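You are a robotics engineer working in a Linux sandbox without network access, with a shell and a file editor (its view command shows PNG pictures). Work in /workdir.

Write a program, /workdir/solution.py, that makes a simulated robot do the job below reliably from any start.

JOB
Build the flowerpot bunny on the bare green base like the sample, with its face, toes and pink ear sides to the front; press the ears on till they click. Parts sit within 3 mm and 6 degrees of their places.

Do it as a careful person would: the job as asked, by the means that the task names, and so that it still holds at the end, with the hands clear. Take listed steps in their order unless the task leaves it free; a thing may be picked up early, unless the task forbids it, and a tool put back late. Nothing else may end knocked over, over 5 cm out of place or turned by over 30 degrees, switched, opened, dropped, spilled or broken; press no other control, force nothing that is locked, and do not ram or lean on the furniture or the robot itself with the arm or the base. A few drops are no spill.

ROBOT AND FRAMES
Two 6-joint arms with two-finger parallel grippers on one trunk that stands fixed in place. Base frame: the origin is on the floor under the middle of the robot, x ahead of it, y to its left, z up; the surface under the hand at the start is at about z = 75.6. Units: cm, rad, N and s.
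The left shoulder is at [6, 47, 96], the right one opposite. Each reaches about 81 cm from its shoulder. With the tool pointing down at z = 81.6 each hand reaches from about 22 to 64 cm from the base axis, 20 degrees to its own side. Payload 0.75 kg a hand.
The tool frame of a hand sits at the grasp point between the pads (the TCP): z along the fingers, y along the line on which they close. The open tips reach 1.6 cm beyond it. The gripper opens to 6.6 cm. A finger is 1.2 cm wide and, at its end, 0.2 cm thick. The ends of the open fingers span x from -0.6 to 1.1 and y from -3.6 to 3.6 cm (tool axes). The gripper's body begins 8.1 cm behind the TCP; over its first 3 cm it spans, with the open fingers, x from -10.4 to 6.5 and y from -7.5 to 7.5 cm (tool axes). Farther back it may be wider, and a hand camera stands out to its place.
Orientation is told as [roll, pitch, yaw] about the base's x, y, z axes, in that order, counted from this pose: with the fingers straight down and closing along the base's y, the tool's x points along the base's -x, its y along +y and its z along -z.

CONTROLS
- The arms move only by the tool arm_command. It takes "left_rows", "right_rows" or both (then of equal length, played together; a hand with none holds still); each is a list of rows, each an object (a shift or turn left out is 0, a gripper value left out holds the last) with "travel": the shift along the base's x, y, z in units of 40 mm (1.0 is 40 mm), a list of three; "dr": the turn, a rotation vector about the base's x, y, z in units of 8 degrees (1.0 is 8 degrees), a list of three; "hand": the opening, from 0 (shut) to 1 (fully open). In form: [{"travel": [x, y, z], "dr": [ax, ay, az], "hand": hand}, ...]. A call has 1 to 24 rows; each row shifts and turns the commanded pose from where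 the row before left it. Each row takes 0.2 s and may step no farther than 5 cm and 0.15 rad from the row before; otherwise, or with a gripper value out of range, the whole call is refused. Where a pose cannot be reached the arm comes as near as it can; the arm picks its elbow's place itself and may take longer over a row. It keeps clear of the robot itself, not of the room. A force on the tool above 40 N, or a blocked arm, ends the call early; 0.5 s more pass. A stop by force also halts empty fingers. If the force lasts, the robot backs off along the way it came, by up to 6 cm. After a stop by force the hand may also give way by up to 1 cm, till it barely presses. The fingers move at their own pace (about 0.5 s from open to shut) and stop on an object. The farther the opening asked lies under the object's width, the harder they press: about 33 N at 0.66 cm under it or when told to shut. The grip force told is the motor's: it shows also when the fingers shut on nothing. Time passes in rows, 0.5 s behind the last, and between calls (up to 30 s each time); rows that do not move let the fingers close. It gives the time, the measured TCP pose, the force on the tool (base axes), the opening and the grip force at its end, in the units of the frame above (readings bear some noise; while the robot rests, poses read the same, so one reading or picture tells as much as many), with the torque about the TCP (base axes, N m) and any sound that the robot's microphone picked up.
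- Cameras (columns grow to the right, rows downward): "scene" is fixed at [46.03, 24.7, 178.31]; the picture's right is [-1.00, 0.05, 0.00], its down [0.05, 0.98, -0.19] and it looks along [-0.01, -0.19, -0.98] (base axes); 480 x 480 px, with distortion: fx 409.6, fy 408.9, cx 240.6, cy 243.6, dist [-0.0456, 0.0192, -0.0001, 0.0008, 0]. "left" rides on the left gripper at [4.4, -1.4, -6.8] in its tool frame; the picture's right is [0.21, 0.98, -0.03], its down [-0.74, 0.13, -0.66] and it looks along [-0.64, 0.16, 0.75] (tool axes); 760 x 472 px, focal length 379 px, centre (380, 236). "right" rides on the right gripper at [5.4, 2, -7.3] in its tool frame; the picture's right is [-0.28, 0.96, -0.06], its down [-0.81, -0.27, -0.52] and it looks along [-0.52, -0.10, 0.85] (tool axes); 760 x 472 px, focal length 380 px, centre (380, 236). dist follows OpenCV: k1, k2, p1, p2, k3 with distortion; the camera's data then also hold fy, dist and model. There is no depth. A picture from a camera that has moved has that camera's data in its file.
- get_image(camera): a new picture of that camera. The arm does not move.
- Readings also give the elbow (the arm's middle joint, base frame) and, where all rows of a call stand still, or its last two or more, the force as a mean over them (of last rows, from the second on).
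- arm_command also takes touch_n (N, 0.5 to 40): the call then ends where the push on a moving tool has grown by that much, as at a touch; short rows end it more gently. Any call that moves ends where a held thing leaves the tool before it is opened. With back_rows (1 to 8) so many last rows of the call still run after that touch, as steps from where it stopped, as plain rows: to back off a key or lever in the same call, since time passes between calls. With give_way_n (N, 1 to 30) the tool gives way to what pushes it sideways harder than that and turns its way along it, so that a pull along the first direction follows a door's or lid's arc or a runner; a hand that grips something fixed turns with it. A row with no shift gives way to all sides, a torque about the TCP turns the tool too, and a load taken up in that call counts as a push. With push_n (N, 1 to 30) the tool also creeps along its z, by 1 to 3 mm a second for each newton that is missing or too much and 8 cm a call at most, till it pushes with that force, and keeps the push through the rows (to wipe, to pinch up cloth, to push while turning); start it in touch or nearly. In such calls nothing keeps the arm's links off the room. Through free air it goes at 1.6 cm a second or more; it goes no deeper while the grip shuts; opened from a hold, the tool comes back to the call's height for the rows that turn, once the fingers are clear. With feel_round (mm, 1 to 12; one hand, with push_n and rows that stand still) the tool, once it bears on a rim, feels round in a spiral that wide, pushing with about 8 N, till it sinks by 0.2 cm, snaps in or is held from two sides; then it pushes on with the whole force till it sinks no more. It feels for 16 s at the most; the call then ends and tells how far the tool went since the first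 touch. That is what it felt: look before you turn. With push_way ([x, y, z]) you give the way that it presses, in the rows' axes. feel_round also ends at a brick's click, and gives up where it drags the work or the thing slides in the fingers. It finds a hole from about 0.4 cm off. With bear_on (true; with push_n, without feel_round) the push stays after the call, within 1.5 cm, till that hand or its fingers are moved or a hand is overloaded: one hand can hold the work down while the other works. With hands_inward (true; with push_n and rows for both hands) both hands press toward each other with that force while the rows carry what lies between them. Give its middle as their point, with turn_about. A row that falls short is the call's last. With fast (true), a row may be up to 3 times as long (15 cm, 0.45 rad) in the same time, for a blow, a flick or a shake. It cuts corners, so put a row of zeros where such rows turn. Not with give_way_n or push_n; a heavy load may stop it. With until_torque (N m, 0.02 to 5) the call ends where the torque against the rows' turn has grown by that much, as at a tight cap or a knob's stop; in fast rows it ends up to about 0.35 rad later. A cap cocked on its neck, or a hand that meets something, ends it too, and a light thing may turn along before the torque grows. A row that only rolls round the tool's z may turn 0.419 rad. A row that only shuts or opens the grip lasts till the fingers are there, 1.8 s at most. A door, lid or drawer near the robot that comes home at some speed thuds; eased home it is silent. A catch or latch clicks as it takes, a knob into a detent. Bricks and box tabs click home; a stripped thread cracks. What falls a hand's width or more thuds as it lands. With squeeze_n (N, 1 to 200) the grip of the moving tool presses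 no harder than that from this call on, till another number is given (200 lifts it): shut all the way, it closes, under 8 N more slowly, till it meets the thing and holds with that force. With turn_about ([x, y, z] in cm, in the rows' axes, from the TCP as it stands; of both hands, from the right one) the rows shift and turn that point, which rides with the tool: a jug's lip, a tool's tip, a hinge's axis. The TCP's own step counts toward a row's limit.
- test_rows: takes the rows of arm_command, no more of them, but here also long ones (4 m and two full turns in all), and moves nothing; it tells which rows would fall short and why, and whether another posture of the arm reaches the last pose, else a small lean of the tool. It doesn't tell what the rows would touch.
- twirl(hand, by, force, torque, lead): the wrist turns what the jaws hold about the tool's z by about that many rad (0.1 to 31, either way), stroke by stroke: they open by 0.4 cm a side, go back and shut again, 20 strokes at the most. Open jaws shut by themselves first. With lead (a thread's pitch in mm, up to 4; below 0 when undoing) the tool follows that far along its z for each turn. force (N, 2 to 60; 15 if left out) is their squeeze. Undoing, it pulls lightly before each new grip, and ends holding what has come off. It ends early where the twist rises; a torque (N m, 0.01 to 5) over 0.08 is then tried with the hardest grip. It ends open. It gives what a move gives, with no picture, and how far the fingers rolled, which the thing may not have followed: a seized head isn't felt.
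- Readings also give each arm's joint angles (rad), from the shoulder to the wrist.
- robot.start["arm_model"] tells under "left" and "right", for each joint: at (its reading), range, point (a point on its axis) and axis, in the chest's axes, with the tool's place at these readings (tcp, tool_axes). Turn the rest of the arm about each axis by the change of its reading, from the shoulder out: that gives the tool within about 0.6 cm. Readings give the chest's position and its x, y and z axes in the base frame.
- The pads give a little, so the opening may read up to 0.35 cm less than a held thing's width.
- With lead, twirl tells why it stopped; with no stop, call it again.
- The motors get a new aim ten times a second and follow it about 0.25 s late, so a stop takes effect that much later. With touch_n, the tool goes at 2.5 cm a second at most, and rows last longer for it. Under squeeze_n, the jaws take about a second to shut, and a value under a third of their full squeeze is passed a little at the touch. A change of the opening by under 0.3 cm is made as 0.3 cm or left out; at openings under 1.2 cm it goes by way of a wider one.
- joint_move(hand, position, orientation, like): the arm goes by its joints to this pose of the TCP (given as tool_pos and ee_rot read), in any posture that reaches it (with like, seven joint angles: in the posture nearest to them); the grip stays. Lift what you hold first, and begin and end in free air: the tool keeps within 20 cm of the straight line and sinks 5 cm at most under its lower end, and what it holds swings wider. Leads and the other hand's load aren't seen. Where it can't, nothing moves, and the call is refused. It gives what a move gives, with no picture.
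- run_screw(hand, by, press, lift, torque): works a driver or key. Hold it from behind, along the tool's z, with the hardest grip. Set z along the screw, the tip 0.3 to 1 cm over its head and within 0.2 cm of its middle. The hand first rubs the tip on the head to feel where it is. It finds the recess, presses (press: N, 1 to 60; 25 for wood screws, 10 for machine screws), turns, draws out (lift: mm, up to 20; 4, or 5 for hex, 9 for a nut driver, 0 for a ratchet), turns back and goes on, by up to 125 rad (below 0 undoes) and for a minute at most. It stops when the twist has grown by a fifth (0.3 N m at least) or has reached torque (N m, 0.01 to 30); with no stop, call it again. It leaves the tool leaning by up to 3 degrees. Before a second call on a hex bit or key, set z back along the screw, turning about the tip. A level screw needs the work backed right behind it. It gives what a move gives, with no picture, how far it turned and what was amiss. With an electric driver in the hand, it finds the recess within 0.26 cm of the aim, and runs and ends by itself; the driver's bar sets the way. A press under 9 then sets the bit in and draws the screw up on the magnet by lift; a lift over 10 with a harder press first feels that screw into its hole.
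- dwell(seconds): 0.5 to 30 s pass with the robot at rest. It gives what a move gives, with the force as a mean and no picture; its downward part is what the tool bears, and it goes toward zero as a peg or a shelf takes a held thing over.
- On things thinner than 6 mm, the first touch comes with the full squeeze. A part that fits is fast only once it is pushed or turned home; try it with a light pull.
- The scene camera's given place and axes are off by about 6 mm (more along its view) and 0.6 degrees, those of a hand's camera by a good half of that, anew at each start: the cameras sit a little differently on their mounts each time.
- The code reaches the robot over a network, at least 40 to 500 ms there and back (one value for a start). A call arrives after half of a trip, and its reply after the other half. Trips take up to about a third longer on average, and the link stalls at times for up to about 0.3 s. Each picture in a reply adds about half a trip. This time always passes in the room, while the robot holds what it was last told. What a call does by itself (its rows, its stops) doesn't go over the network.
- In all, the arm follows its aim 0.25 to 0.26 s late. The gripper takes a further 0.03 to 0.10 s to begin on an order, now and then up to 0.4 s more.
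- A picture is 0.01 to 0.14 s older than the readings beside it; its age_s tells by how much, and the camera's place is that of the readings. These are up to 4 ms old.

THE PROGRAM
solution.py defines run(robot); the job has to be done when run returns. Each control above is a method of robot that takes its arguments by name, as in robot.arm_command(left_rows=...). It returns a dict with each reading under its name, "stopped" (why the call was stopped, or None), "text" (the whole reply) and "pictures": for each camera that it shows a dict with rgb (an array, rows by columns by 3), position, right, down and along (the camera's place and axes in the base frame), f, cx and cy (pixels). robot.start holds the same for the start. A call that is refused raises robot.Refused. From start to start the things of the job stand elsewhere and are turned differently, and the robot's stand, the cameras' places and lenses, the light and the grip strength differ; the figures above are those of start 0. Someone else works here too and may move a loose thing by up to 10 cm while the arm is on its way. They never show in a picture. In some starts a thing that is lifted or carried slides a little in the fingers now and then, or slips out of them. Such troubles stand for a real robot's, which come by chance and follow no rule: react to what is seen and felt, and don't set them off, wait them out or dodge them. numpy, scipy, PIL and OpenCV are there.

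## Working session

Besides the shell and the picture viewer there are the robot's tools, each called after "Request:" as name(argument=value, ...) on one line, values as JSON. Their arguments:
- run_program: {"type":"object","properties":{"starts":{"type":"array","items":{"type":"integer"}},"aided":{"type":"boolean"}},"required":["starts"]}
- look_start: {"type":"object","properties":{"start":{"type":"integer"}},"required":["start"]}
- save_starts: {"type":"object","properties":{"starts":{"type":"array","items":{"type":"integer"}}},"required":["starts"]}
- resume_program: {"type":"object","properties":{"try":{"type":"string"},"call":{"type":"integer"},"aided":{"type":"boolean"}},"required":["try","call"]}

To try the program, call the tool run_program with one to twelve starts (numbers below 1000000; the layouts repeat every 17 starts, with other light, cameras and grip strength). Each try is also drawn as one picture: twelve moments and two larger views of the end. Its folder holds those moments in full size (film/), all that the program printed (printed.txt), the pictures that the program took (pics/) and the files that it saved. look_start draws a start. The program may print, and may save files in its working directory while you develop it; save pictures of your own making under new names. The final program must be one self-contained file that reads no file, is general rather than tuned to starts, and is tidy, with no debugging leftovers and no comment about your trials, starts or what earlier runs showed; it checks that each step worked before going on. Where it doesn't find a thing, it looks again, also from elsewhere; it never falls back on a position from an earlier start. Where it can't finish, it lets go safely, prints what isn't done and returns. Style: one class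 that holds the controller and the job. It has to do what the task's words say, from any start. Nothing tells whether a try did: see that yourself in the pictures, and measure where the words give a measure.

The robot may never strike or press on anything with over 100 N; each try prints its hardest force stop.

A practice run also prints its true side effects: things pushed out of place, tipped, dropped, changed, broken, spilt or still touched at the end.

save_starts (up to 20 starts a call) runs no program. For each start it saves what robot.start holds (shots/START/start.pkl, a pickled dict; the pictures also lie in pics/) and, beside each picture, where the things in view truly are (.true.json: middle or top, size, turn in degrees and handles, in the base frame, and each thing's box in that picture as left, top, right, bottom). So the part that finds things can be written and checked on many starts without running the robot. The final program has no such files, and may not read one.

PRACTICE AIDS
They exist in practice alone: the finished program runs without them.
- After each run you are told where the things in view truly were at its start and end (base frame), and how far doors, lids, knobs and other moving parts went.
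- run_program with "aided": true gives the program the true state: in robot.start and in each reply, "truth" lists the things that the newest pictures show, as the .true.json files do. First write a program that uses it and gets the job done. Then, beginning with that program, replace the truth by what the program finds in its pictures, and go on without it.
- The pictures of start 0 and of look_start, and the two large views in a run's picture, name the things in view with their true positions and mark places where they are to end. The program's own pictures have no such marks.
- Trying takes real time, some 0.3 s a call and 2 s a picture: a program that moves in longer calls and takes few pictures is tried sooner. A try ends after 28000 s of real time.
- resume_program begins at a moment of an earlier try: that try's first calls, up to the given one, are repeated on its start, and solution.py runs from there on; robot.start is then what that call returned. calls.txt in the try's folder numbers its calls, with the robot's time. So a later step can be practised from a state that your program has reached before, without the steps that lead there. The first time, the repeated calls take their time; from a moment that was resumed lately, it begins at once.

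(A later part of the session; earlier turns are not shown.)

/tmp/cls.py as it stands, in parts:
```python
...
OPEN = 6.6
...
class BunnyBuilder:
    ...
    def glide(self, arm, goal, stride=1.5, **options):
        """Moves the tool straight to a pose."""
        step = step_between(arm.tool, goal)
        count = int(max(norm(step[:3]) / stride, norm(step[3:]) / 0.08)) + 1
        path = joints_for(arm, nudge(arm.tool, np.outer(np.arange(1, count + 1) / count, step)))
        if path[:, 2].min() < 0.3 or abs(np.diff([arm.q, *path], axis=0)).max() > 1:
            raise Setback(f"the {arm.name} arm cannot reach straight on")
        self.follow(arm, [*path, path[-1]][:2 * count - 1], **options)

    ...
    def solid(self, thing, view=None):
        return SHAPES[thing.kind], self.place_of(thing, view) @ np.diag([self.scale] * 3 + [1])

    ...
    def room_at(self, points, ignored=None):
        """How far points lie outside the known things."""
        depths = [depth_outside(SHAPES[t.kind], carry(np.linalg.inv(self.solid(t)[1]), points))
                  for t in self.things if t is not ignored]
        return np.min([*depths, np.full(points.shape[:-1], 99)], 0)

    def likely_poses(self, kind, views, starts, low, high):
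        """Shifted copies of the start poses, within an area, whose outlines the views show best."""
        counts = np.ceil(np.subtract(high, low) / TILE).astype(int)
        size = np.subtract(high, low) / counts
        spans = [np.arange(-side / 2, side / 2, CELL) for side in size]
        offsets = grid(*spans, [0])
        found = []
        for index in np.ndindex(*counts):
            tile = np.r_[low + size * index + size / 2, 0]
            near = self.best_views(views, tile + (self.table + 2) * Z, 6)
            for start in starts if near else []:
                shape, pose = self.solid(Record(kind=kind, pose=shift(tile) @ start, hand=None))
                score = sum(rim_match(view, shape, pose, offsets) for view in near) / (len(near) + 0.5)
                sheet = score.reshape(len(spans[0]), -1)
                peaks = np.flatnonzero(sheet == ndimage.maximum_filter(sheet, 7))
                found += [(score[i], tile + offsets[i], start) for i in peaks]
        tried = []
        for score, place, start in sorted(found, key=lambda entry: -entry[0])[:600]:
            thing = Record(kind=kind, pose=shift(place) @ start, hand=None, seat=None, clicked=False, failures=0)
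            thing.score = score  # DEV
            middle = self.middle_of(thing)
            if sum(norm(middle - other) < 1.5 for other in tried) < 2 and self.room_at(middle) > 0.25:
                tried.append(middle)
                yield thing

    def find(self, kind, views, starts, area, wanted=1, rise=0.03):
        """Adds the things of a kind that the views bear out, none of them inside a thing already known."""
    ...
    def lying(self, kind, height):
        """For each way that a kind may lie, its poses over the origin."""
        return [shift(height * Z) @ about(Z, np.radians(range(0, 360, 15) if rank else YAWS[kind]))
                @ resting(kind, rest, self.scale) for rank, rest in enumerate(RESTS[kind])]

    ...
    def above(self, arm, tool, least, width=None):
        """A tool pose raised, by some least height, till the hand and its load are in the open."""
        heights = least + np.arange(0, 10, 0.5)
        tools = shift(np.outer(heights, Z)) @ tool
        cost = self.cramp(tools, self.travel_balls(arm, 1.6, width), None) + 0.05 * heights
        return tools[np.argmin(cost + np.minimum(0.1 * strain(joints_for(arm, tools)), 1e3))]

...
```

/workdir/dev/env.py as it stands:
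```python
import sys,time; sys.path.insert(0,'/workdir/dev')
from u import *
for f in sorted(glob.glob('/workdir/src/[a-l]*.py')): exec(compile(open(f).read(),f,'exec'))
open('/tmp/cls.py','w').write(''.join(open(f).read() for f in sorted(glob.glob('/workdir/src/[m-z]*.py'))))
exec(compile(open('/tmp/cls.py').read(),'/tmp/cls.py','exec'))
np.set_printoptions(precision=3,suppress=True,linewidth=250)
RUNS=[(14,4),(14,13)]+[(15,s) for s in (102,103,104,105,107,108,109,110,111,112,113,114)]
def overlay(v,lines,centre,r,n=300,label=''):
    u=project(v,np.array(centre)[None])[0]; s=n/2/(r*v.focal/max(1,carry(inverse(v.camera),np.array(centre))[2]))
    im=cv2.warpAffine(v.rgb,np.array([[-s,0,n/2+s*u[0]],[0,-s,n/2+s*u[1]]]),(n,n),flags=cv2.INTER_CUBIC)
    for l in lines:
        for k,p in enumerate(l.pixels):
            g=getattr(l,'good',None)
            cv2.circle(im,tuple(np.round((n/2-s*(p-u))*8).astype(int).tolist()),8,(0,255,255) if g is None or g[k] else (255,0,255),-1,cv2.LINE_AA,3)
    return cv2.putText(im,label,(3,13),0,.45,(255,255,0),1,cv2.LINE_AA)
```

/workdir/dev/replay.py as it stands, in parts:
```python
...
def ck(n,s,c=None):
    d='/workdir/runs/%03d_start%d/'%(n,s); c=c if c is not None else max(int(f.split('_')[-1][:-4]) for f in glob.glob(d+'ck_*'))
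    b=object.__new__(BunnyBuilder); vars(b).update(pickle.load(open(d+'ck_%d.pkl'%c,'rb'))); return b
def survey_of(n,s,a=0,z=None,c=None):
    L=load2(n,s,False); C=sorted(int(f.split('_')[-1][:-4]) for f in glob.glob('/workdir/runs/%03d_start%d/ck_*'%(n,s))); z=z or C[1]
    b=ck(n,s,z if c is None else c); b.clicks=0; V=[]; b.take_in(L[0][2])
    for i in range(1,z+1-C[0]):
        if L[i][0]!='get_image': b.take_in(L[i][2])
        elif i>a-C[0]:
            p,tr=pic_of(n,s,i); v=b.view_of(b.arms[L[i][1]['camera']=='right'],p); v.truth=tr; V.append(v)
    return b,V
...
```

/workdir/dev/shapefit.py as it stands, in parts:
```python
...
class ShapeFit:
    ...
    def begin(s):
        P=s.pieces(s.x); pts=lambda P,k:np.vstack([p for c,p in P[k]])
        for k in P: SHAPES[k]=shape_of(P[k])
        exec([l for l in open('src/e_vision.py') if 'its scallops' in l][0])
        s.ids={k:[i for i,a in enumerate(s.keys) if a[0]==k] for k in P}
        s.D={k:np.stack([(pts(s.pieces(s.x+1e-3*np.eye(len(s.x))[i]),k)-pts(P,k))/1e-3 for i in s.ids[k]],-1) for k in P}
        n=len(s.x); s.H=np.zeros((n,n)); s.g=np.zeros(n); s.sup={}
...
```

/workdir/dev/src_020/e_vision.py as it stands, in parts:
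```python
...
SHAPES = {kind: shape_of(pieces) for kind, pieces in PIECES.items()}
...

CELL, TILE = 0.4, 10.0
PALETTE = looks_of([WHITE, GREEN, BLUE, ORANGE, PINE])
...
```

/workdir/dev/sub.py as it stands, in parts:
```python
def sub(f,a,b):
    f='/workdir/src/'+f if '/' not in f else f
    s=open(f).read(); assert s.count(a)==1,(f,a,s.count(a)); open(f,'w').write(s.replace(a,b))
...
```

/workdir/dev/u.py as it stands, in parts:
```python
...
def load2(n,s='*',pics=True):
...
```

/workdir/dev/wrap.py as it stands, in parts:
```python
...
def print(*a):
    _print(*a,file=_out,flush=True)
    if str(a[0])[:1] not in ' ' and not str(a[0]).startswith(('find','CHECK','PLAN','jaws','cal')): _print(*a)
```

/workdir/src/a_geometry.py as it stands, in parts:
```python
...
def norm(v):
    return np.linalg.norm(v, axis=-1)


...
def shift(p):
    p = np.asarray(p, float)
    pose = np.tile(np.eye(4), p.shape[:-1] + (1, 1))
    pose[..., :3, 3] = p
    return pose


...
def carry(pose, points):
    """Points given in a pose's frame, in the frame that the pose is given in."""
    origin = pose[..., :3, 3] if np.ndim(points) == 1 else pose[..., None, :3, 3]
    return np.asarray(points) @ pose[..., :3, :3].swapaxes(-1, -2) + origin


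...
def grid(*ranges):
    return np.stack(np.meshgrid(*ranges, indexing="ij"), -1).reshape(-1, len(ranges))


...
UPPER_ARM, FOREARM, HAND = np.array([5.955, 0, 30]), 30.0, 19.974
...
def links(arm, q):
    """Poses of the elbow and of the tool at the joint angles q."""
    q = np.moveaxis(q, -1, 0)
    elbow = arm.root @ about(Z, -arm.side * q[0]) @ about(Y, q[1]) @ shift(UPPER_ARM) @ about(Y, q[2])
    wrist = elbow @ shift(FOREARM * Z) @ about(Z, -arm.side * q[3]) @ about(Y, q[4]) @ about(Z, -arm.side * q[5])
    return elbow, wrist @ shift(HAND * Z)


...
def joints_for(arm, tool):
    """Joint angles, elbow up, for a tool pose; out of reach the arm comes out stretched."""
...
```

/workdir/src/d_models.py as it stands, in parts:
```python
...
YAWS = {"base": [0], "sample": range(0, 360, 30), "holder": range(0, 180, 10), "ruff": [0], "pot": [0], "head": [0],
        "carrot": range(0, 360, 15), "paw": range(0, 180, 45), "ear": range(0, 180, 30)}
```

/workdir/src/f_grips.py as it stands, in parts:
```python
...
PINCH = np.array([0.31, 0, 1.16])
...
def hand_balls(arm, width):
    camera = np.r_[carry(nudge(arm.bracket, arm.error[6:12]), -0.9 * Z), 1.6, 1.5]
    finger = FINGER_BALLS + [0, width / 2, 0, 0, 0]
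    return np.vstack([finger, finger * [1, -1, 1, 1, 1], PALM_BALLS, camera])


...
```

View /workdir/v/a.png

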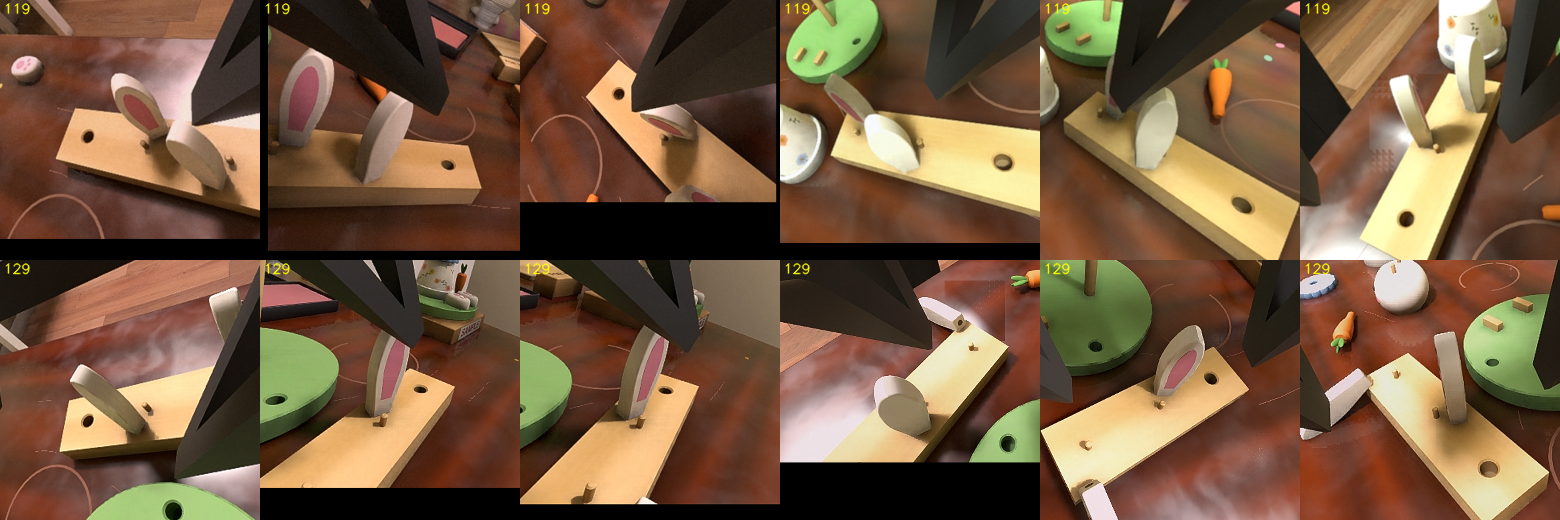

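```bash
cd /workdir; cat > /tmp/a.py <<'E'
exec(open('/workdir/dev/env.py').read()); exec(open('/workdir/dev/replay.py').read())
for s in (119,129):
    b,V=survey_of(22,s)
    print([t for t in V[0].truth if 'ear' in str(t)][:3])
    for i in (0,12,25,26,27,28,29,30,31,33):
        print(i,[{k:v for k,v in t.items() if k not in('box','name','size')} for t in (V[i].truth or []) if 'bunny ear' in str(t.get('name',t))], 'tip', carry(V[i].tools[V[i].arm.name],PINCH).round(1))
E
OMP_NUM_THREADS=1 python3 /tmp/a.py | cut -c1-420
```

```text
[{'name': 'wooden bunny ear', 'centre': [39.2, -6.8, 79.8], 'size': [1.7, 0.9, 5.5], 'yaw': -100.0, 'tilt': 0, 'foot_top_z': [77.1, 82.6]}, {'name': 'wooden bunny ear', 'centre': [37.0, -10.1, 79.8], 'size': [1.7, 0.9, 5.5], 'yaw': 121.0, 'tilt': 0, 'foot_top_z': [77.1, 82.6]}]
0 [{'centre': [39.2, -6.8, 79.8], 'yaw': -100.0, 'tilt': 0, 'foot_top_z': [77.1, 82.6]}, {'centre': [37.0, -10.1, 79.8], 'yaw': 121.0, 'tilt': 0, 'foot_top_z': [77.1, 82.6]}] tip [ 47.8  40.  108.2]
12 [{'centre': [39.2, -6.8, 79.8], 'yaw': -100.0, 'tilt': 0, 'foot_top_z': [77.1, 82.6]}, {'centre': [37.0, -10.1, 79.8], 'yaw': 121.0, 'tilt': 0, 'foot_top_z': [77.1, 82.6]}] tip [ 45.2  38.2 108.9]
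25 [{'centre': [39.2, -6.8, 79.8], 'yaw': -100.0, 'tilt': 0, 'foot_top_z': [77.1, 82.6]}, {'centre': [37.0, -10.1, 79.8], 'yaw': 121.0, 'tilt': 0, 'foot_top_z': [77.1, 82.6]}] tip [ 43.7 -40.4 108.4]
26 [{'centre': [39.2, -6.8, 79.8], 'yaw': -100.0, 'tilt': 0, 'foot_top_z': [77.1, 82.6]}, {'centre': [37.0, -10.1, 79.8], 'yaw': 121.0, 'tilt': 0, 'foot_top_z': [77.1, 82.6]}] tip [39.8 -8.5 88.4]
27 [{'centre': [39.2, -6.8, 79.8], 'yaw': -100.0, 'tilt': 0, 'foot_top_z': [77.1, 82.6]}, {'centre': [37.0, -10.1, 79.8], 'yaw': 121.0, 'tilt': 0, 'foot_top_z': [77.1, 82.6]}] tip [ 30.9 -13.1  86.7]
28 [{'centre': [39.2, -6.8, 79.8], 'yaw': -100.0, 'tilt': 0, 'foot_top_z': [77.1, 82.6]}, {'centre': [37.0, -10.1, 79.8], 'yaw': 121.0, 'tilt': 0, 'foot_top_z': [77.1, 82.6]}] tip [ 37.7 -12.   88. ]
29 [{'centre': [39.2, -6.8, 79.8], 'yaw': -100.0, 'tilt': 0, 'foot_top_z': [77.1, 82.6]}, {'centre': [37.0, -10.1, 79.8], 'yaw': 121.0, 'tilt': 0, 'foot_top_z': [77.1, 82.6]}] tip [ 35.9 -11.3  85. ]
30 [{'centre': [39.2, -6.8, 79.8], 'yaw': -100.0, 'tilt': 0, 'foot_top_z': [77.1, 82.6]}, {'centre': [37.0, -10.1, 79.8], 'yaw': 121.0, 'tilt': 0, 'foot_top_z': [77.1, 82.6]}] tip [30.3 -8.6 84.7]
31 [{'centre': [39.2, -6.8, 79.8], 'yaw': -100.0, 'tilt': 0, 'foot_top_z': [77.1, 82.6]}, {'centre': [37.0, -10.1, 79.8], 'yaw': 121.0, 'tilt': 0, 'foot_top_z': [77.1, 82.6]}] tip [ 39.4 -14.8  84. ]
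33 [{'centre': [39.2, -6.8, 79.8], 'yaw': -100.0, 'tilt': 0, 'foot_top_z': [77.1, 82.6]}, {'centre': [37.0, -10.1, 79.8], 'yaw': 121.0, 'tilt': 0, 'foot_top_z': [77.1, 82.6]}] tip [27.8 -5.9 87.8]
[{'name': 'wooden bunny ear', 'centre': [33.1, -9.7, 80.7], 'size': [1.8, 1.0, 5.8], 'yaw': -175.0, 'tilt': 0, 'foot_top_z': [77.8, 83.6]}, {'name': 'wooden bunny ear', 'centre': [35.2, -16.1, 80.7], 'size': [1.8, 1.0, 5.8], 'yaw': -114.0, 'tilt': 0, 'foot_top_z': [77.8, 83.6]}]
0 [{'centre': [33.1, -9.7, 80.7], 'yaw': -175.0, 'tilt': 0, 'foot_top_z': [77.8, 83.6]}, {'centre': [35.2, -16.1, 80.7], 'yaw': -114.0, 'tilt': 0, 'foot_top_z': [77.8, 83.6]}] tip [ 48.1  40.6 108.1]
12 [{'centre': [33.1, -9.7, 80.7], 'yaw': -175.0, 'tilt': 0, 'foot_top_z': [77.8, 83.6]}, {'centre': [35.2, -16.1, 80.7], 'yaw': -114.0, 'tilt': 0, 'foot_top_z': [77.8, 83.6]}] tip [ 45.1  38.8 108.5]
25 [{'centre': [33.1, -9.7, 80.7], 'yaw': -175.0, 'tilt': 0, 'foot_top_z': [77.8, 83.6]}, {'centre': [35.2, -16.1, 80.7], 'yaw': -114.0, 'tilt': 0, 'foot_top_z': [77.8, 83.6]}] tip [ 44.7 -39.6 108.4]
26 [{'centre': [33.1, -9.7, 80.7], 'yaw': -175.0, 'tilt': 0, 'foot_top_z': [77.8, 83.6]}, {'centre': [35.2, -16.1, 80.7], 'yaw': -114.0, 'tilt': 0, 'foot_top_z': [77.8, 83.6]}] tip [ 38.7 -14.4  84.7]
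27 [{'centre': [29.4, -9.9, 77.5], 'yaw': 1.0, 'tilt': 110, 'foot_top_z': [75.7, 79.4]}, {'centre': [35.2, -16.1, 80.7], 'yaw': -114.0, 'tilt': 0, 'foot_top_z': [77.8, 83.6]}] tip [ 29.3 -13.6  84.9]
28 [{'centre': [29.4, -9.9, 77.5], 'yaw': 1.0, 'tilt': 110, 'foot_top_z': [75.7, 79.4]}, {'centre': [35.2, -16.1, 80.7], 'yaw': -114.0, 'tilt': 0, 'foot_top_z': [77.8, 83.6]}] tip [ 29.2 -10.9  85.5]
29 [{'centre': [29.4, -9.9, 77.5], 'yaw': 1.0, 'tilt': 110, 'foot_top_z': [75.7, 79.4]}, {'centre': [35.2, -16.1, 80.7], 'yaw': -114.0, 'tilt': 0, 'foot_top_z': [77.8, 83.6]}] tip [ 38.  -11.6  85.8]
30 [{'centre': [29.4, -9.9, 77.5], 'yaw': 1.0, 'tilt': 110, 'foot_top_z': [75.7, 79.4]}, {'centre': [35.2, -16.1, 80.7], 'yaw': -114.0, 'tilt': 0, 'foot_top_z': [77.8, 83.6]}] tip [ 33.8 -13.2  84.5]
31 [{'centre': [29.4, -9.9, 77.5], 'yaw': 1.0, 'tilt': 110, 'foot_top_z': [75.7, 79.4]}, {'centre': [35.2, -16.1, 80.7], 'yaw': -114.0, 'tilt': 0, 'foot_top_z': [77.8, 83.6]}] tip [ 32.3 -20.7  85.3]
33 [] tip [57.4 15.1 86.1]
```

```bash
cd /workdir; cat dev/heldtruth.py; for d in runs/02[12]_*; do echo $d; grep -E "held pot|sight pot|Setback" $d/out.txt | sed -e 's/support.*moved//' | head -8 | cut -c1-120; done 2>/dev/null | head -120
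```

```text
# true pose of the held thing relative to the believed tool, at each picture
exec(open('dev/env.py').read()); exec(open('dev/replay.py').read())
n,s,a,z=map(int,sys.argv[1:5])
for e in fits(n,s):
    if a<=e[0]<=z and e[1] in('held','sight'):
        b,t,V,moves,_=restore(n,s,e,False); T=[x for x in V[0].truth or [] if NAMES.get(x['name'])==t.kind]
        if T:
            x=min(T,key=lambda x:norm(x['centre']-b.middle_of(t))); P=b.place_of(t)
            print(e[0],e[1],t.kind,'true-belief',(x['centre']-b.middle_of(t)).round(2),'in tool',carry(inverse(t.hand.tool),np.array(x['centre'])).round(2),'tilt',x.get('tilt'),np.degrees(np.arccos(P[2,2])).round(),'yaw',x['yaw'],np.degrees(yaw_of(P)).round(),t.hand.width)
runs/021_start119
Setback: the carrot is not where it should be
Setback: the carrot is not where it should be
Setback: the carrot is not where it should be
Setback: the carrot does not sit in its place
runs/021_start120
  199 held pot  [ 0.24  0.06 -0.06] [-0.8  1.3 -0.2]
  203 held pot  [0.01 0.01 0.01] [-0.2  0.1 -0. ]
  205 held pot  [-0.  0.  0.] [-0. -0.  0.]
  206 sight pot  [-0.02  0.    0.02] [-0.1 -0.   0.1]
  208 held pot  [ 0.01 -0.   -0.02] [ 0.1 -0.1 -0.1]
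  209 sight pot  [-0.    0.01 -0.  ] [ 0. -0. -0.]
runs/021_start121
  182 held pot  [ 0.04  0.03 -0.03] [-0.8  0.5 -0.3]
  186 held pot  [0.01 0.01 0.  ] [-0.3  0.1  0.2]
  188 held pot  [-0.    0.    0.01] [-0.1  0.   0.1]
  189 sight pot  [0.   0.   0.01] [-0.2  0.   0.4]
  191 held pot  [-0.01 -0.   -0.01] [ 0.1 -0.   0. ]
  192 sight pot  [0. 0. 0.] [-0.1  0.   0.2]
runs/021_start122
Setback: the pot is not where it was
  227 held pot  [-0.08  0.    0.02] [-0.1 -0.4  0.7]
  232 held pot  [-0.02 -0.    0.  ] [-0.1 -0.2  0.6]
  234 held pot  [-0.   -0.01 -0.  ] [ 0.1 -0.   0.4]
  235 sight pot  [-0.   -0.02 -0.02] [ 0.1 -0.1  0.2]
  237 held pot  [0.01 0.01 0.03] [-0.1  0.3  0.1]
  238 sight pot  [ 0.  0. -0.] [-0.  -0.1  0.1]
Setback: no grip gets the ear to its seat
runs/021_start123
  235 held pot  [-0.2  -0.    0.25] [ 1.4 -1.2  1.2]
  239 held pot  [0.   0.01 0.01] [-0.  -0.   0.1]
  241 held pot  [ 0. -0.  0.] [0.1 0.  0.1]
  242 sight pot  [-0.01 -0.01 -0.01] [ 0.1 -0.   0.1]
  244 held pot  [ 0.   -0.    0.01] [ 0.2  0.1 -0. ]
  245 sight pot  [ 0.01 -0.    0.  ] [0.1 0.  0.1]
runs/021_start124
  196 held pot  [-0.15 -0.03  0.22] [ 0.7 -2.2 -0.2]
  200 held pot  [0.19 0.03 0.18] [-0.4 -1.6  1.2]
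  202 held pot  [ 0.07 -0.01  0.04] [0.3 2.2 0. ]
  203 sight pot  [ 0.01 -0.    0.01] [ 0.   0.4 -0.7]
  205 held pot  [-0.01 -0.01 -0.  ] [ 0.1 -0.3  0. ]
  206 sight pot  [ 0.03  0.02 -0.01] [0.1 0.4 1. ]
runs/022_start119
  288 held pot  [-0.07 -0.    0.13] [ 0.4 -0.9  0.8]
Setback: the right arm was held up: stopped in row 12 (right hand): the held thing left the tool; the commanded pose is 
Setback: no loose pot is in sight
Setback: no loose pot is in sight
Setback: no loose pot is in sight
Setback: no loose pot is in sight
runs/022_start122
Setback: something is in the right hand's way
  328 held pot  [-0.18  0.03  0.16] [ 1.5 -0.9  2.4]
  332 held pot  [ 0.01 -0.01  0.01] [0.5 0.3 0.4]
  335 held pot  [ 0.01  0.01 -0.  ] [-0.   0.1  0.6]
  335 sight pot  [-0. -0. -0.] [ 0.3 -0.   0.4]
  338 held pot  [ 0.   -0.01  0.  ] [ 0.3 -0.   0.1]
  338 sight pot  [-0.   -0.01  0.  ] [ 0.1 -0.   0.1]
runs/022_start125
  194 held pot  [ 0.03 -0.01  0.07] [-0.3  1.5 -0.4]
  201 held pot  [ 0.09 -0.03  0.32] [-0.2 -0.4 -0.8]
  204 held pot  [-0.01 -0.    0.01] [-0.1 -0.2  0. ]
  204 sight pot  [ 0.01 -0.    0.  ] [0.  0.  0.2]
  207 held pot  [-0. -0.  0.] [ 0.1  0.  -0.1]
  207 sight pot  [-0.    0.    0.01] [ 0.  -0.   0.2]
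  211 held pot  [-0.   -0.   -0.01] [ 0.  -0.  -0.2]
  211 sight pot  [-0.  0.  0.] [-0.1 -0.  -0.1]
runs/022_start126
Setback: the right arm was held up: stopped in row 5 (right hand): the held thing left the tool; the commanded pose is n
  324 held pot  [0.08 0.04 0.09] [-0.8  1.  -0.5]
  330 held pot  [-0.09 -0.03  0.5 ] [ 1.   0.3 -0.7]
  333 held pot  [-0.01  0.    0.01] [ 0.2 -0.1 -0.5]
  333 sight pot  [ 0.01  0.   -0.01] [ 0.3  0.  -0.9]
  336 held pot  [-0.    0.01  0.02] [ 0.1 -0.  -0.4]
  336 sight pot  [ 0.   -0.01 -0.01] [ 0.1 -0.1 -0.1]
runs/022_start127
  200 held pot  [-0.07  0.02  0.1 ] [-0.5 -1.1 -0.1]
  205 held pot  [ 0.   -0.01  0.02] [0.1 0.  0.1]
  208 held pot  [ 0.   -0.03  0.12] [1.  1.5 0.4]
  208 sight pot  [-0.    0.01 -0.  ] [ 0.  -0.  -0.2]
  212 held pot  [-0. -0.  0.] [-0.   0.   0.2]
  212 sight pot  [-0.    0.   -0.01] [-0.1 -0.1  0.1]
Setback: something is in the right hand's way
Setback: the right arm cannot reach straight on
runs/022_start129
  302 held pot  [-0.23  0.    0.23] [ 0.8 -1.6  0.8]
  308 held pot  [-0.    0.    0.01] [ 0.1 -0.   0.2]
  311 held pot  [ 0.01 -0.    0.  ] [ 0.1 -0.   0.1]
  311 sight pot  [-0.02  0.   -0.01] [-0.2 -0.1 -0.2]
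  314 held pot  [0.01 0.   0.  ] [-0.  -0.   0.2]
  314 sight pot  [-0.01 -0.01 -0.01] [ 0.2 -0.   0.2]
Setback: no loose ear is in sight
Setback: no loose ear is in sight
```

```bash
cd /workdir; cat > /tmp/b.py <<'E'
import re,glob,numpy as np
for d in sorted(glob.glob('/workdir/runs/0[12][0-9]_*')):
    try: T=open(d+'/out.txt').read().split('\n')
    except: continue
    out=[];first=False;n=0
    for l in T:
        if l.startswith('  width'): first=True; n+=1
        m=re.match(r'\s+(\d+) held (\w+) .*moved \[(.*?)\] \[(.*?)\]',l)
        if m:
            v=np.array(m[3].split(),float); a=np.array(m[4].split(),float)
            if not first and (np.linalg.norm(v)>0.1 or np.linalg.norm(a)>3): out.append('%s%s:%s/%.0f'%(m[2],m[1],v.round(1).tolist(),np.linalg.norm(a)))
            first=False
        if 'left the tool' in l or 'slipped' in l: out.append('DROP')
    print(d[-12:],n,' '.join(out).replace(', ',' ')[:260])
E
python3 /tmp/b.py
```

```text
016_start104 1 
016_start105 7 
016_start110 1 
017_start104 1 
017_start105 6 DROP
017_start110 2 
017_start113 3 
018_start104 5 DROP
018_start105 2 
018_start110 0 
019_start113 0 
020_start104 9 paw73:[0.0 -0.1 -0.1]/2 carrot143:[-0.1 0.0 -0.0]/4 carrot166:[0.2 0.0 0.1]/0 pot211:[0.0 0.0 -0.1]/2 ear304:[0.2 0.0 -0.4]/5 ear308:[0.1 0.0 0.1]/3 ear312:[-0.0 0.0 0.2]/3 ear318:[0.2 0.0 -0.4]/5 ear323:[0.0 0.0 0.1]/1 ear327:[0.2 0.0 -0.5]/6 ear336:[-0.3 -0.
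020_start105 7 carrot147:[-0.0 -0.0 -0.1]/2 pot174:[0.1 0.0 -0.1]/1 pot179:[0.1 -0.0 0.0]/1 ruff230:[-0.0 0.0 0.1]/1 ear354:[-0.0 -0.0 0.2]/4 ear372:[0.1 0.3 -0.0]/7 ear408:[0.0 -0.1 0.1]/2 ear410:[-0.1 -0.0 0.2]/2
020_start110 10 paw85:[0.1 0.0 -0.1]/0 carrot185:[-0.2 -0.1 -0.1]/2 pot208:[0.0 -0.1 0.1]/2 head288:[-0.1 0.1 -1.3]/6 ear318:[0.2 0.1 0.2]/5 ear332:[1.0 0.2 -0.3]/6 ear392:[0.1 -0.0 -0.1]/0 ear401:[-0.3 -0.0 0.4]/6
020_start113 9 paw104:[-0.1 0.1 0.2]/2 carrot165:[-0.2 0.0 -0.1]/2 head262:[0.1 -0.0 -0.0]/2 ear285:[0.1 -0.1 0.1]/2 ear297:[-0.1 -0.1 0.0]/1 ear306:[0.4 -0.0 -0.2]/3 ear336:[0.1 -0.0 -0.1]/1 ear340:[0.1 -0.0 -0.1]/2 ear349:[-0.5 0.0 0.1]/5 ear385:[0.0 -0.0 0.4]/2 ear424:[0.
021_start119 5 paw108:[0.3 -0.0 0.5]/1 paw134:[-0.1 0.0 0.1]/1 carrot162:[-0.0 -0.0 0.1]/1 carrot184:[0.7 -0.4 0.2]/11 carrot186:[-0.1 -0.0 0.1]/0 carrot244:[-0.1 -0.0 0.0]/1 carrot318:[-0.1 0.0 -0.0]/0 carrot321:[-0.3 -0.0 0.5]/1
021_start120 12 ear294:[0.1 0.0 -0.2]/6 ear300:[0.0 0.0 -0.1]/3 ear307:[0.0 0.0 -0.1]/2 ear317:[0.0 0.0 -0.1]/3 ear349:[-0.3 0.0 -0.2]/2 ear375:[0.0 -0.0 -0.1]/3
021_start121 9 ear283:[0.1 0.0 -0.1]/1
021_start122 7 paw71:[-0.0 0.0 0.2]/1 ear331:[0.1 0.0 0.1]/2 ear336:[0.0 0.1 0.1]/2 ear341:[0.1 0.0 0.1]/2 ear344:[0.1 0.1 0.1]/2 ear347:[0.1 0.1 0.1]/2 ear350:[0.1 0.1 0.1]/2
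021_start123 13 ear393:[-0.2 -0.0 0.1]/3
021_start124 10 paw71:[0.1 -0.0 0.1]/1 pot200:[0.2 0.0 0.2]/2 ear301:[-0.1 -0.0 0.2]/2 ear314:[-0.1 -0.0 -0.1]/2 ear317:[0.2 -0.1 0.3]/4 ear320:[-0.1 0.0 -0.0]/1 ear375:[0.1 -0.0 0.1]/0
022_start119 6 paw184:[0.0 -0.0 0.2]/1 carrot240:[-0.0 -0.0 0.1]/2 DROP
022_start122 11 carrot302:[0.0 -0.0 0.2]/2 ear427:[-0.1 0.0 -0.1]/2
022_start125 9 paw93:[0.0 0.0 0.3]/1 pot201:[0.1 -0.0 0.3]/1 ruff238:[0.3 -0.0 0.2]/4 head275:[-0.2 -0.2 0.4]/7
022_start126 13 DROP pot330:[-0.1 -0.0 0.5]/1 ear485:[-0.1 0.0 0.1]/3
022_start127 11 pot208:[0.0 -0.0 0.1]/2 ear375:[-0.0 0.0 0.1]/4 ear394:[-0.0 -0.1 0.0]/1 ear407:[-0.0 -0.1 -0.0]/5 ear440:[-0.0 0.4 0.1]/4 ear444:[-0.1 0.0 0.1]/1
022_start129 10 carrot276:[0.0 -0.0 0.1]/1 head372:[0.0 0.1 0.2]/3
```

```bash
cd /workdir; cat > /tmp/c.py <<'E'
exec(open('/workdir/dev/env.py').read()); exec(open('/workdir/dev/replay.py').read())
ims=[]
for n,s in ((22,119),(22,126)):
    L=load2(n,s,False)
    k=[i for i,x in enumerate(L) if 'left the tool' in str(x[2].get('stopped'))][0]
    for i in range(k-7,k+1):
        r=L[i][2]
        print(s,i,L[i][0],list(L[i][1]) if L[i][0]!='get_image' else L[i][1],r.get('time'),r.get('right_grip_width'),r.get('right_finger_force'),r.get('right_tool_pos'),r.get('right_ee_rot'),[(t['centre'],t['tilt']) for t in r.get('truth') or [] if 'clay pot' in t['name']])
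E
OMP_NUM_THREADS=1 python3 /tmp/c.py | cut -c1-220
```

```text
119 284 arm_command ['right_rows'] 596.9 5.62 0.0 [37.08, 0.46, 80.62] [-0.089, -0.524, 2.396] [([36.8, -0.1, 78.0], 0)]
119 285 arm_command ['right_rows'] 597.8 5.62 0.0 [37.07, 0.48, 80.08] [-0.089, -0.524, 2.396] [([36.8, -0.1, 78.0], 0)]
119 286 arm_command ['right_rows', 'squeeze_n'] 599.5 4.73 18.1 [37.03, 0.39, 80.08] [-0.084, -0.532, 2.391] [([36.7, -0.2, 78.0], 0)]
119 287 arm_command ['right_rows'] 601.1 4.73 17.6 [37.06, 0.31, 85.0] [-0.08, -0.538, 2.396] [([36.8, -0.3, 82.9], 0)]
119 288 get_image {'camera': 'right'} None None None None None [([36.8, -0.3, 82.9], 0)]
119 289 arm_command ['left_rows'] 605.0 4.73 18.1 [37.08, 0.3, 85.01] [-0.08, -0.538, 2.396] [([36.9, -0.3, 82.9], 0)]
119 290 get_image {'camera': 'left'} None None None None None [([36.9, -0.3, 82.9], 0)]
119 291 arm_command ['right_rows'] 609.7 0.0 11.8 [43.84, -0.46, 95.85] [-0.073, -0.45, 1.346] [([31.8, -10.4, 78.0], 102)]
126 228 get_image {'camera': 'right'} None None None None None [([44.6, -0.1, 77.7], 0)]
126 229 arm_command ['right_rows'] 376.6 5.75 0.0 [44.57, -0.02, 84.81] [0.014, -0.363, 0.546] [([44.6, -0.1, 77.7], 0)]
126 230 arm_command ['right_rows'] 377.8 5.75 0.1 [44.43, -0.3, 82.62] [0.021, -0.337, 0.538] [([44.6, -0.1, 77.7], 0)]
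126 231 get_image {'camera': 'right'} None None None None None [([44.6, -0.1, 77.7], 0)]
126 232 arm_command ['right_rows'] 379.2 5.75 0.0 [44.48, -0.25, 79.74] [0.026, -0.342, 0.532] [([44.6, -0.1, 77.7], 0)]
126 233 arm_command ['right_rows'] 380.0 5.75 0.1 [44.39, -0.43, 78.92] [0.023, -0.331, 0.524] [([44.6, -0.1, 77.7], 0)]
126 234 arm_command ['right_rows', 'squeeze_n'] 381.6 5.08 16.4 [44.51, -0.38, 78.93] [0.023, -0.341, 0.522] [([44.8, -0.1, 77.8], 0)]
126 235 arm_command ['right_rows'] 383.7 2.12 0.0 [44.63, -0.35, 84.05] [0.023, -0.347, 0.52] [([42.6, -1.6, 77.7], 0)]
```

```bash
cd /workdir; for d in runs/017_start105 runs/018_start104; do grep -B14 -E "left the tool|slipped" $d/out.txt | grep -E "PLAN|width|held|left the tool|slipped|travel" | cut -c1-150; echo; done; for d in runs/022_start122 runs/022_start127; do grep -B7 -A2 -E "Setback" $d/out.txt | cut -c1-150; echo; done; sed -n 1,200p src/a_geometry.py | grep -E "^def |^[A-Z_, ]+ =" 
```

```text
  FEEL {"left joints allow a turn about the tool's z of": [5.236, -0.873], 'the left tool went since the first touch': [-1.51, 0.66, -1.94], 'stopped 

  width 4.78 4.6858674754393315
  214 held pot support [0.26] all 0.26 moved [-0.22  0.01  0.26] [-1.  -1.3 -0.8]
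  travel right cost 0.3 2 [ 0.42  0.75  1.24  1.15  1.53 -0.59]
  travel left cost 0.9 4 [ 0.77  0.68  1.06  0.2   0.94 -0.4 ]
    self.travel(arm, joints_for(arm, self.above(arm, over(clear), 3)))
  File "solution.py", line 1145, in travel
    raise Setback(f"the {arm.name} arm was held up: {trouble}")
<run_path>.Setback: the left arm was held up: stopped in row 5 (left hand): the held thing left the tool; the commanded pose is now the measured one

PLAN 2 carrot right 1.55
  travel right cost 10.2 5 [ 0.72  0.51  1.66 -0.44  0.65 -2.17]
  186 confirm carrot support [0.84] all 0.84 moved [ 0.06 -0.01  0.04] [ 0. -0.  0.]
  front 0 0
  creep 1 0.14
  189 confirm carrot support [0.87] all 0.87 moved [ 0.01 -0.   -0.01] [-0.   0.2 -0. ]
  front 0 0
Setback: something is in the right hand's way
CHECKPOINT 191 t 454.1
  travel left cost 1.9 2 [ 0.2 -0.1  1.6  0.   1.3  0. ]

  400 sight ear support [0.33, 0.4] all 0.49 moved [ 0.03 -0.03 -0.03] [ 0.5  0.2 -0.1]
  offset [0.11 0.06 1.52] [0.15 0.23 1.44] [-2.6  0.5 -0.6]
  creep 4 0.25
  down [ 0.16  0.02 -0.19] [0.0, -0.3, 2.6]
  407 held ear support [0.39, 0.39] all 0.41 moved [-0.   -0.11 -0.01] [-3.9 -0.2 -3.1]
  407 sight ear support [0.25, 0.42] all 0.47 moved [-0.08  0.01  0.09] [ 0.2 -0.3  0.3]
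  offset [0.16 0.02 0.57] [ 0.29 -0.01  0.69] [ 3.3 -1.5  0.9]
Setback: something is in the right hand's way
CHECKPOINT 410 t 818.7
  travel left cost 1.0 2 [ 0.2 -0.1  1.6  0.   1.3  0. ]
--
  464 held ear support [0.23, 0.49] all 0.47 moved [ 0.02  0.01 -0.01] [-0.3 -0.   0. ]
  464 sight ear support [0.25, 0.48] all 0.48 moved [-0.01 -0.02  0.01] [-0.1  0.1 -0.3]
  offset [ 0.07 -0.01  0.14] [ 0.09 -0.04  0.1 ] [-0.   0.2  0.3]
  PRESS 6 [-0.076 -0.055 -0.004 -0.001 -0.004  0.001] [10.7, 9.4, 4.4]
  SOUND heard snap
  PRESS 9 [ 0.058  0.031 -0.144  0.006 -0.001  0.003] [5.3, 4.1, 15.5]
  home [ 0.04 -0.08  0.02] [-12.3, -10.4, 2.7]
Setback: the right arm cannot reach straight on
CHECKPOINT 468 t 920.3
  travel left cost 1.1 2 [ 0.2 -0.1  1.6  0.   1.3  0. ]

X, Y, Z = np.eye(3)
def norm(v):
def unit(v):
def shift(p):
def turn(v):
def about(axis, angle):
def turn_of(pose):
def yaw_of(pose):
def inverse(pose):
def carry(pose, points):
def nudge(pose, step):
def step_between(a, b):
def frame(axes, origin):
def grid(*ranges):
SIDES = {"left": 1, "right": -1}
UPPER_ARM, FOREARM, HAND = np.array([5.955, 0, 30]), 30.0, 19.974
JOINTS = [0, 1, 3, 4, 5, 6]
SHOULDER = np.array([6.0, 47.0, 96.0])
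STIFFNESS = np.array([100, 200, 225, 55, 70, 11]) * 100
SAG = np.array([0, 0.421, 0.34, 1.45, 1.22, 0]) * 1e-3
STICTION, LOADED_STICTION = np.array([[4.2, 0, 7.6, 2.1, 1.7, 5.4], [0, 0.26, 0, 0, 0, 0]]) * 1e-3
def links(arm, q):
def tool_at(arm, q):
def jacobian(arm, q):
def joints_for(arm, tool):
def joint_steps(arm, start, goal, stride):
def lead(arm, q, heading):
```

```bash
cd /workdir; cat > /tmp/c.py <<'E'
exec(open('/workdir/dev/env.py').read()); exec(open('/workdir/dev/replay.py').read())
for n,s,ks in ((22,122,range(187,196)),(22,127,range(465,474))):
    L=load2(n,s,False)
    for i in ks:
        r=L[i][2]
        if L[i][0]!='get_image': print(s,i,list(L[i][1]),r.get('right_grip_width'),r.get('right_tool_pos'),r.get('right_ee_rot'),r.get('right_contact_force'),np.round(r['right_joint angles'],2))
b=ck(22,127,468); a=b.arms[1]; g=b.above(a,a.tool,4,OPEN); print(g[:3,3]-a.tool[:3,3]); print(joints_for(a,shift(np.outer(np.arange(0,14,2),Z))@a.tool))
b=ck(22,122,191); a=b.arms[1]; B=hand_balls(a,a.width); C=carry(a.tool,B[:,:3]); r=b.room_at(C)-B[:,3]; 
for i in np.argsort(C[:,2]-B[:,3]-3*(B[:,4]>=1.5))[:4]: print(B[i],C[i],C[i,2]-B[i,3]-b.table,r[i])
print(links(a,a.q)[0][:3,3])
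L=load2(22,122,False)
for t in L[0][2]['truth']: print(t['name'],t['centre'],t['size'],end='; ')
E
OMP_NUM_THREADS=1 python3 /tmp/c.py | cut -c1-1800; sed -n '/^def joints_for/,/^def lead/p' src/a_geometry.py
```

```text
122 187 ['right_rows'] 2.61 [48.17, -15.83, 83.91] [0.049, 0.476, -2.897] [-3.4, -4.3, 0.9] [ 0.74  0.52  0.    1.67 -0.48  0.6  -2.29]
122 188 ['right_rows'] 2.61 [47.87, -16.0, 80.82] [0.043, 0.473, -2.908] [1.4, 0.8, 2.3] [ 0.74  0.58  0.    1.7  -0.53  0.53 -2.22]
122 190 ['right_rows'] 2.61 [48.32, -15.8, 79.93] [0.028, 0.478, -2.921] [-2.9, -4.1, 9.6] [ 0.73  0.6   0.    1.68 -0.54  0.5  -2.19]
122 191 ['right_rows'] 2.61 [48.35, -15.81, 79.92] [0.028, 0.478, -2.923] [1.6, 1.2, 12.2] [ 0.73  0.6   0.    1.68 -0.54  0.51 -2.19]
122 192 ['left_rows'] 2.61 [48.35, -15.81, 79.92] [0.028, 0.478, -2.923] [0.8, 1.0, 11.3] [ 0.73  0.6   0.    1.68 -0.54  0.51 -2.19]
122 193 ['left_rows'] 2.61 [48.35, -15.81, 79.92] [0.028, 0.478, -2.923] [1.0, 1.6, 11.2] [ 0.73  0.6   0.    1.68 -0.54  0.51 -2.19]
122 194 ['left_rows'] 2.61 [48.35, -15.81, 79.92] [0.028, 0.478, -2.923] [1.0, 1.0, 11.8] [ 0.73  0.6   0.    1.68 -0.54  0.51 -2.19]
122 195 ['right_rows'] 3.3 [48.34, -15.81, 79.91] [0.03, 0.478, -2.923] [1.7, 0.7, 12.6] [ 0.73  0.6   0.    1.68 -0.54  0.51 -2.19]
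127 465 ['right_rows'] 0.85 [48.0, 5.13, 93.02] [0.126, -0.897, 1.677] [10.7, 9.4, 4.4] [ 0.68  1.06  0.    0.51  0.86  1.25 -1.21]
127 466 ['right_rows'] 0.86 [48.08, 5.15, 92.88] [0.128, -0.906, 1.677] [5.3, 4.1, 15.5] [ 0.67  1.07  0.    0.5   0.87  1.25 -1.22]
127 467 ['right_rows'] 0.85 [48.04, 5.1, 92.94] [0.127, -0.908, 1.684] [-12.3, -10.4, 2.7] [ 0.67  1.07  0.    0.5   0.87  1.26 -1.22]
127 468 ['right_rows'] 1.56 [48.09, 5.13, 92.85] [0.127, -0.907, 1.681] [1.7, 2.3, 1.8] [ 0.67  1.08  0.    0.49  0.87  1.26 -1.22]
127 469 ['right_rows'] 2.25 [48.05, 5.02, 91.96] [0.147, -0.899, 1.662] [-0.1, -0.7, 0.9] [ 0.67  1.08  0.    0.52  0.87  1.25 -1.22]
127 470 ['right_rows'] 2.25 [47.88, 4.9, 95.81] [0.159, -0.895, 1.66] [-8.1, -6.1, 0.2] [ 0.67  1.12  0.    0.31  0.84  1.37 -1.09]
127 471 ['right_rows'] 6.6 [47.9, 4.88, 95.82] [0.152, -0.897, 1.67] [-6.4, -5.3, 1.4] [ 0.67  1.13  0.    0.28  0.84  1.38 -1.09]
127 472 ['left_rows'] 6.6 [47.95, 4.88, 95.16] [0.167, -0.89, 1.653] [4.4, 4.1, -0.3] [ 0.67  1.13  0.    0.3   0.84  1.37 -1.09]
127 473 ['right_rows'] 6.6 [45.27, -38.57, 109.93] [0.059, -0.358, 0.162] [7.0, 0.9, 2.7] [ 0.19 -0.09  0.    1.59  0.05  1.29  0.01]
[0. 0. 4.]
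[[ 0.685  1.07   0.502  0.817  1.27  -1.226]
 [ 0.684  1.08   0.417  0.802  1.323 -1.169]
 [ 0.684  1.156  0.196  0.781  1.424 -1.065]
 [ 0.684  1.124  0.196  0.778  1.447 -1.042]
 [ 0.684  1.093  0.196  0.776  1.47  -1.02 ]
 [ 0.684  1.062  0.196  0.774  1.492 -0.999]
 [ 0.683  1.032  0.196  0.773  1.514 -0.978]]
[-0.125  1.431  1.56   0.116  0.117] [ 49.123 -18.639  78.525] 1.5051628345332944 0.5362572581062218
[-0.125 -1.431  1.56   0.116  0.117] [ 48.969 -15.781  78.565] 1.545323883920119 0.8298981132794138
[0.306 1.431 1.56  0.116 0.117] [ 49.512 -18.62   78.709] 1.6901100140700862 0.6772032730257863
[-0.213  1.522  1.21   0.172  0.177] [ 48.899 -18.746  78.802] 1.7264384288017425 0.6872495683114341
[ 22.612 -32.934 117.431]
green plaster base [46.1, -5.3, 81.4] [11.4, 11.4, 9.6]; wooden bunny paw [41.8, -16.6, 77.3] [2.4, 3.4, 1.5]; wooden bunny paw [58.1, 21.1, 77.3] [2.4, 3.4, 1.5]; flowered clay pot [42.7, 13.3, 79.2] [5.8, 5.6, 5.2]; blue pleated ruff [45.9, 23.8, 77.1] [5.1, 5.1, 0.9]; wooden bunny head [52.7, 4.6, 79.0] [5.1, 5.0, 4.8]; wooden carrot ornament [49.8, -17.0, 77.3] [1.6, 1.6, 6.4]; wooden bunny ear [35.0, -8.6, 81.1] [1.8, 1.0, 5.8]; wooden bunny ear [35.0, -16.9, 81.1] [1.8, 1.0, 5.8]; drying peg holder [35.1, -14.3, 77.8] [12.9, 4.0, 2.3]; sample flowerpot bunny [45.8, -36.5, 86.4] [11.9, 11.9, 19.7]; ink pad [60.4, -21.9, 77.4] [10.9, 7.2, 1.6]; rubber stamp [56.3, -33.3, 77.8] [4.7, 2.4, 2.7]; wooden gift tag [60.8, -11.8, 76.8] [8.4, 5.2, 0.3]; 
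def joints_for(arm, tool):
    """Joint angles, elbow up, for a tool pose; out of reach the arm comes out stretched."""
    tool = inverse(arm.root) @ tool
    wrist = carry(tool, -HAND * Z)
    upper, crook = norm(UPPER_ARM), np.arctan2(UPPER_ARM[0], UPPER_ARM[2])
    bend = np.arccos(np.clip((norm(wrist) ** 2 - upper ** 2 - FOREARM ** 2) / (2 * upper * FOREARM), -1, 1))
    swing = np.arctan2(wrist[..., 1], wrist[..., 0])
    lean = (np.arctan2(norm(wrist[..., :2]), wrist[..., 2]) - crook
            - np.arctan2(FOREARM * np.sin(bend), upper + FOREARM * np.cos(bend)))
    rest = about(Y, -lean - bend - crook) @ about(Z, -swing) @ tool
    return np.stack([-arm.side * swing, lean, bend + crook, -arm.side * np.arctan2(rest[..., 1, 2], rest[..., 0, 2]),
                     np.arccos(np.clip(rest[..., 2, 2], -1, 1)),
                     -arm.side * np.arctan2(rest[..., 2, 1], -rest[..., 2, 0])], -1)


def joint_steps(arm, start, goal, stride):
    """Even steps through joint space, each moving the tool by a stride at most."""
    tools = tool_at(arm, np.linspace(start, goal, 9))
    steps = 8 * step_between(tools[:-1], tools[1:])
    count = int(max(norm(steps[:, :3]).max() / stride, norm(steps[:, 3:]).max() / 0.14))
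    return np.linspace(start, goal, count + 2)[1:]


def lead(arm, q, heading):Traceback (most recent call last):
  File "/tmp/c.py", line 12, in <module>
    for t in L[0][2]['truth']: print(t['name'],t['centre'],t['size'],end='; ')
                                                           ~^^^^^^^^
KeyError: 'size'
```

```bash
cd /workdir; cat dev/sub.py; cp -r src dev/src_022; cat > /tmp/e.py <<'E'
exec(open('/workdir/dev/sub.py').read())
sub('a_geometry','(2 * upper * FOREARM), -1, 1))','(2 * upper * FOREARM), -1, 0.99))')
sub('m_motion','if path[:, 2].min() < 0.3 or abs(np.diff','if abs(np.diff')
sub('o_survey','''        spans = [np.arange(-side / 2, side / 2, CELL) for side in size]
        offsets = grid(*spans, [0])
        found = []
''','''        found = []
''')
sub('o_survey','''            for start in starts if near else []:
''','''            if not near:
                continue
            cell = min(0.4, norm(near[len(near) // 2].camera[:3, 3] - tile - self.table * Z) / 90)
            spans = [np.arange(-side / 2, side / 2, cell) for side in size]
            offsets = grid(*spans, [0])
            for start in starts:
''')
sub('e_vision','CELL, TILE = 0.4, 10.0','TILE = 10.0')
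E
python3 /tmp/e.py; cat > /tmp/c.py <<'E'
exec(open('/workdir/dev/env.py').read()); exec(open('/workdir/dev/replay.py').read())
for s in map(int,sys.argv[1:]):
    b,V=survey_of(22,s); V=V[:32]
    for yaws in (30,15):
        YAWS['ear']=range(0,180,yaws)
        b.things=[t for t in b.things if t.kind!='ear']
        holder=[t for t in b.things if t.kind=='holder'][0]
        corners = carry(b.solid(holder)[1], SHAPES["holder"].points)
        zone, top = (corners.min(0)[:2], corners.max(0)[:2]), corners[:, 2].max()
        t=time.time(); print(s,yaws,end=' '); b.find("ear", V, b.lying("ear", top)[0], zone, 2, 0.1); 
E
export OMP_NUM_THREADS=1; python3 /tmp/c.py 119 122 125 > /tmp/o1 & python3 /tmp/c.py 126 127 > /tmp/o2; wait; cat /tmp/o1 /tmp/o2; grep -m1 "find ear" runs/022_*/out.txt
```

```text
def sub(f,a,b):
    f='/workdir/src/'+f if '/' not in f else f
    s=open(f).read(); assert s.count(a)==1,(f,a,s.count(a)); open(f,'w').write(s.replace(a,b))
def between(f,a,b,new):
    f='/workdir/src/'+f; s=open(f).read(); i=s.index(a); j=s.index(b,i) if b else len(s); open(f,'w').write(s[:i]+new+s[j:])
119 30 find ear ['0.48/0.23'] others ['0.17/0.17', '0.22/0.16', '0.06/0.13', '0.05/0.12', '0.06/0.11', '0.06/0.11']
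119 15 find ear ['0.48/0.23'] others ['0.19/0.18', '0.17/0.17', '0.06/0.13', '0.05/0.12', '0.06/0.11', '0.06/0.11']
122 30 find ear ['0.55/0.24'] others ['0.15/0.20', '0.14/0.20', '0.11/0.15', '0.10/0.14', '0.09/0.13', '0.06/0.13']
122 15 find ear ['0.53/0.26'] others ['0.14/0.23', '0.15/0.20', '0.11/0.15', '0.10/0.14', '0.12/0.13', '0.09/0.13']
125 30 find ear ['0.55/0.22', '0.58/0.29'] others ['0.08/0.15', '0.09/0.14', '0.10/0.14', '0.08/0.14', '0.09/0.14', '0.07/0.13']
125 15 find ear ['0.58/0.34', '0.55/0.30'] others ['0.08/0.15', '0.09/0.15', '0.09/0.14', '0.08/0.14', '0.10/0.14', '0.06/0.14']
126 30 find ear ['0.55/0.29', '0.53/0.25'] others ['0.07/0.13', '0.08/0.13', '0.07/0.12', '0.08/0.12', '0.06/0.12', '0.07/0.12']
126 15 find ear ['0.55/0.30', '0.53/0.27'] others ['0.11/0.15', '0.08/0.14', '0.08/0.13', '0.07/0.13', '0.07/0.13', '0.08/0.13']
127 30 find ear ['0.51/0.24', '0.53/0.19'] others ['0.06/0.13', '0.10/0.13', '0.07/0.13', '0.09/0.13', '0.08/0.13', '0.10/0.12']
127 15 find ear ['0.53/0.21', '0.51/0.24'] others ['0.08/0.16', '0.05/0.13', '0.09/0.13', '0.09/0.13', '0.07/0.13', '0.08/0.12']
runs/022_start119/out.txt:find ear ['0.48/0.23'] others ['0.17/0.17', '0.22/0.16', '0.06/0.13', '0.05/0.12', '0.05/0.11', '0.06/0.11']
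runs/022_start122/out.txt:find ear ['0.55/0.24'] others ['0.15/0.20', '0.14/0.20', '0.10/0.15', '0.10/0.14', '0.09/0.13', '0.06/0.13']
runs/022_start125/out.txt:find ear ['0.55/0.22', '0.58/0.29'] others ['0.08/0.15', '0.09/0.14', '0.10/0.14', '0.08/0.14', '0.08/0.14', '0.07/0.13']
runs/022_start126/out.txt:find ear ['0.55/0.29', '0.53/0.25'] others ['0.07/0.13', '0.08/0.13', '0.07/0.12', '0.08/0.12', '0.06/0.12', '0.06/0.12']
runs/022_start127/out.txt:find ear ['0.50/0.24', '0.53/0.19'] others ['0.06/0.13', '0.10/0.13', '0.07/0.13', '0.09/0.13', '0.08/0.13', '0.10/0.12']
runs/022_start129/out.txt:find ear ['0.60/0.24'] others ['0.10/0.15', '0.10/0.14', '0.10/0.13', '0.09/0.13', '0.07/0.13', '0.10/0.13']Traceback (most recent call last):
  File "/tmp/e.py", line 2, in <module>
    sub('a_geometry','(2 * upper * FOREARM), -1, 1))','(2 * upper * FOREARM), -1, 0.99))')
    ~~~^^^^^^^^^^^^^^^^^^^^^^^^^^^^^^^^^^^^^^^^^^^^^^^^^^^^^^^^^^^^^^^^^^^^^^^^^^^^^^^^^^^
  File "<string>", line 3, in sub
FileNotFoundError: [Errno 2] No such file or directory: '/workdir/src/a_geometry'
```

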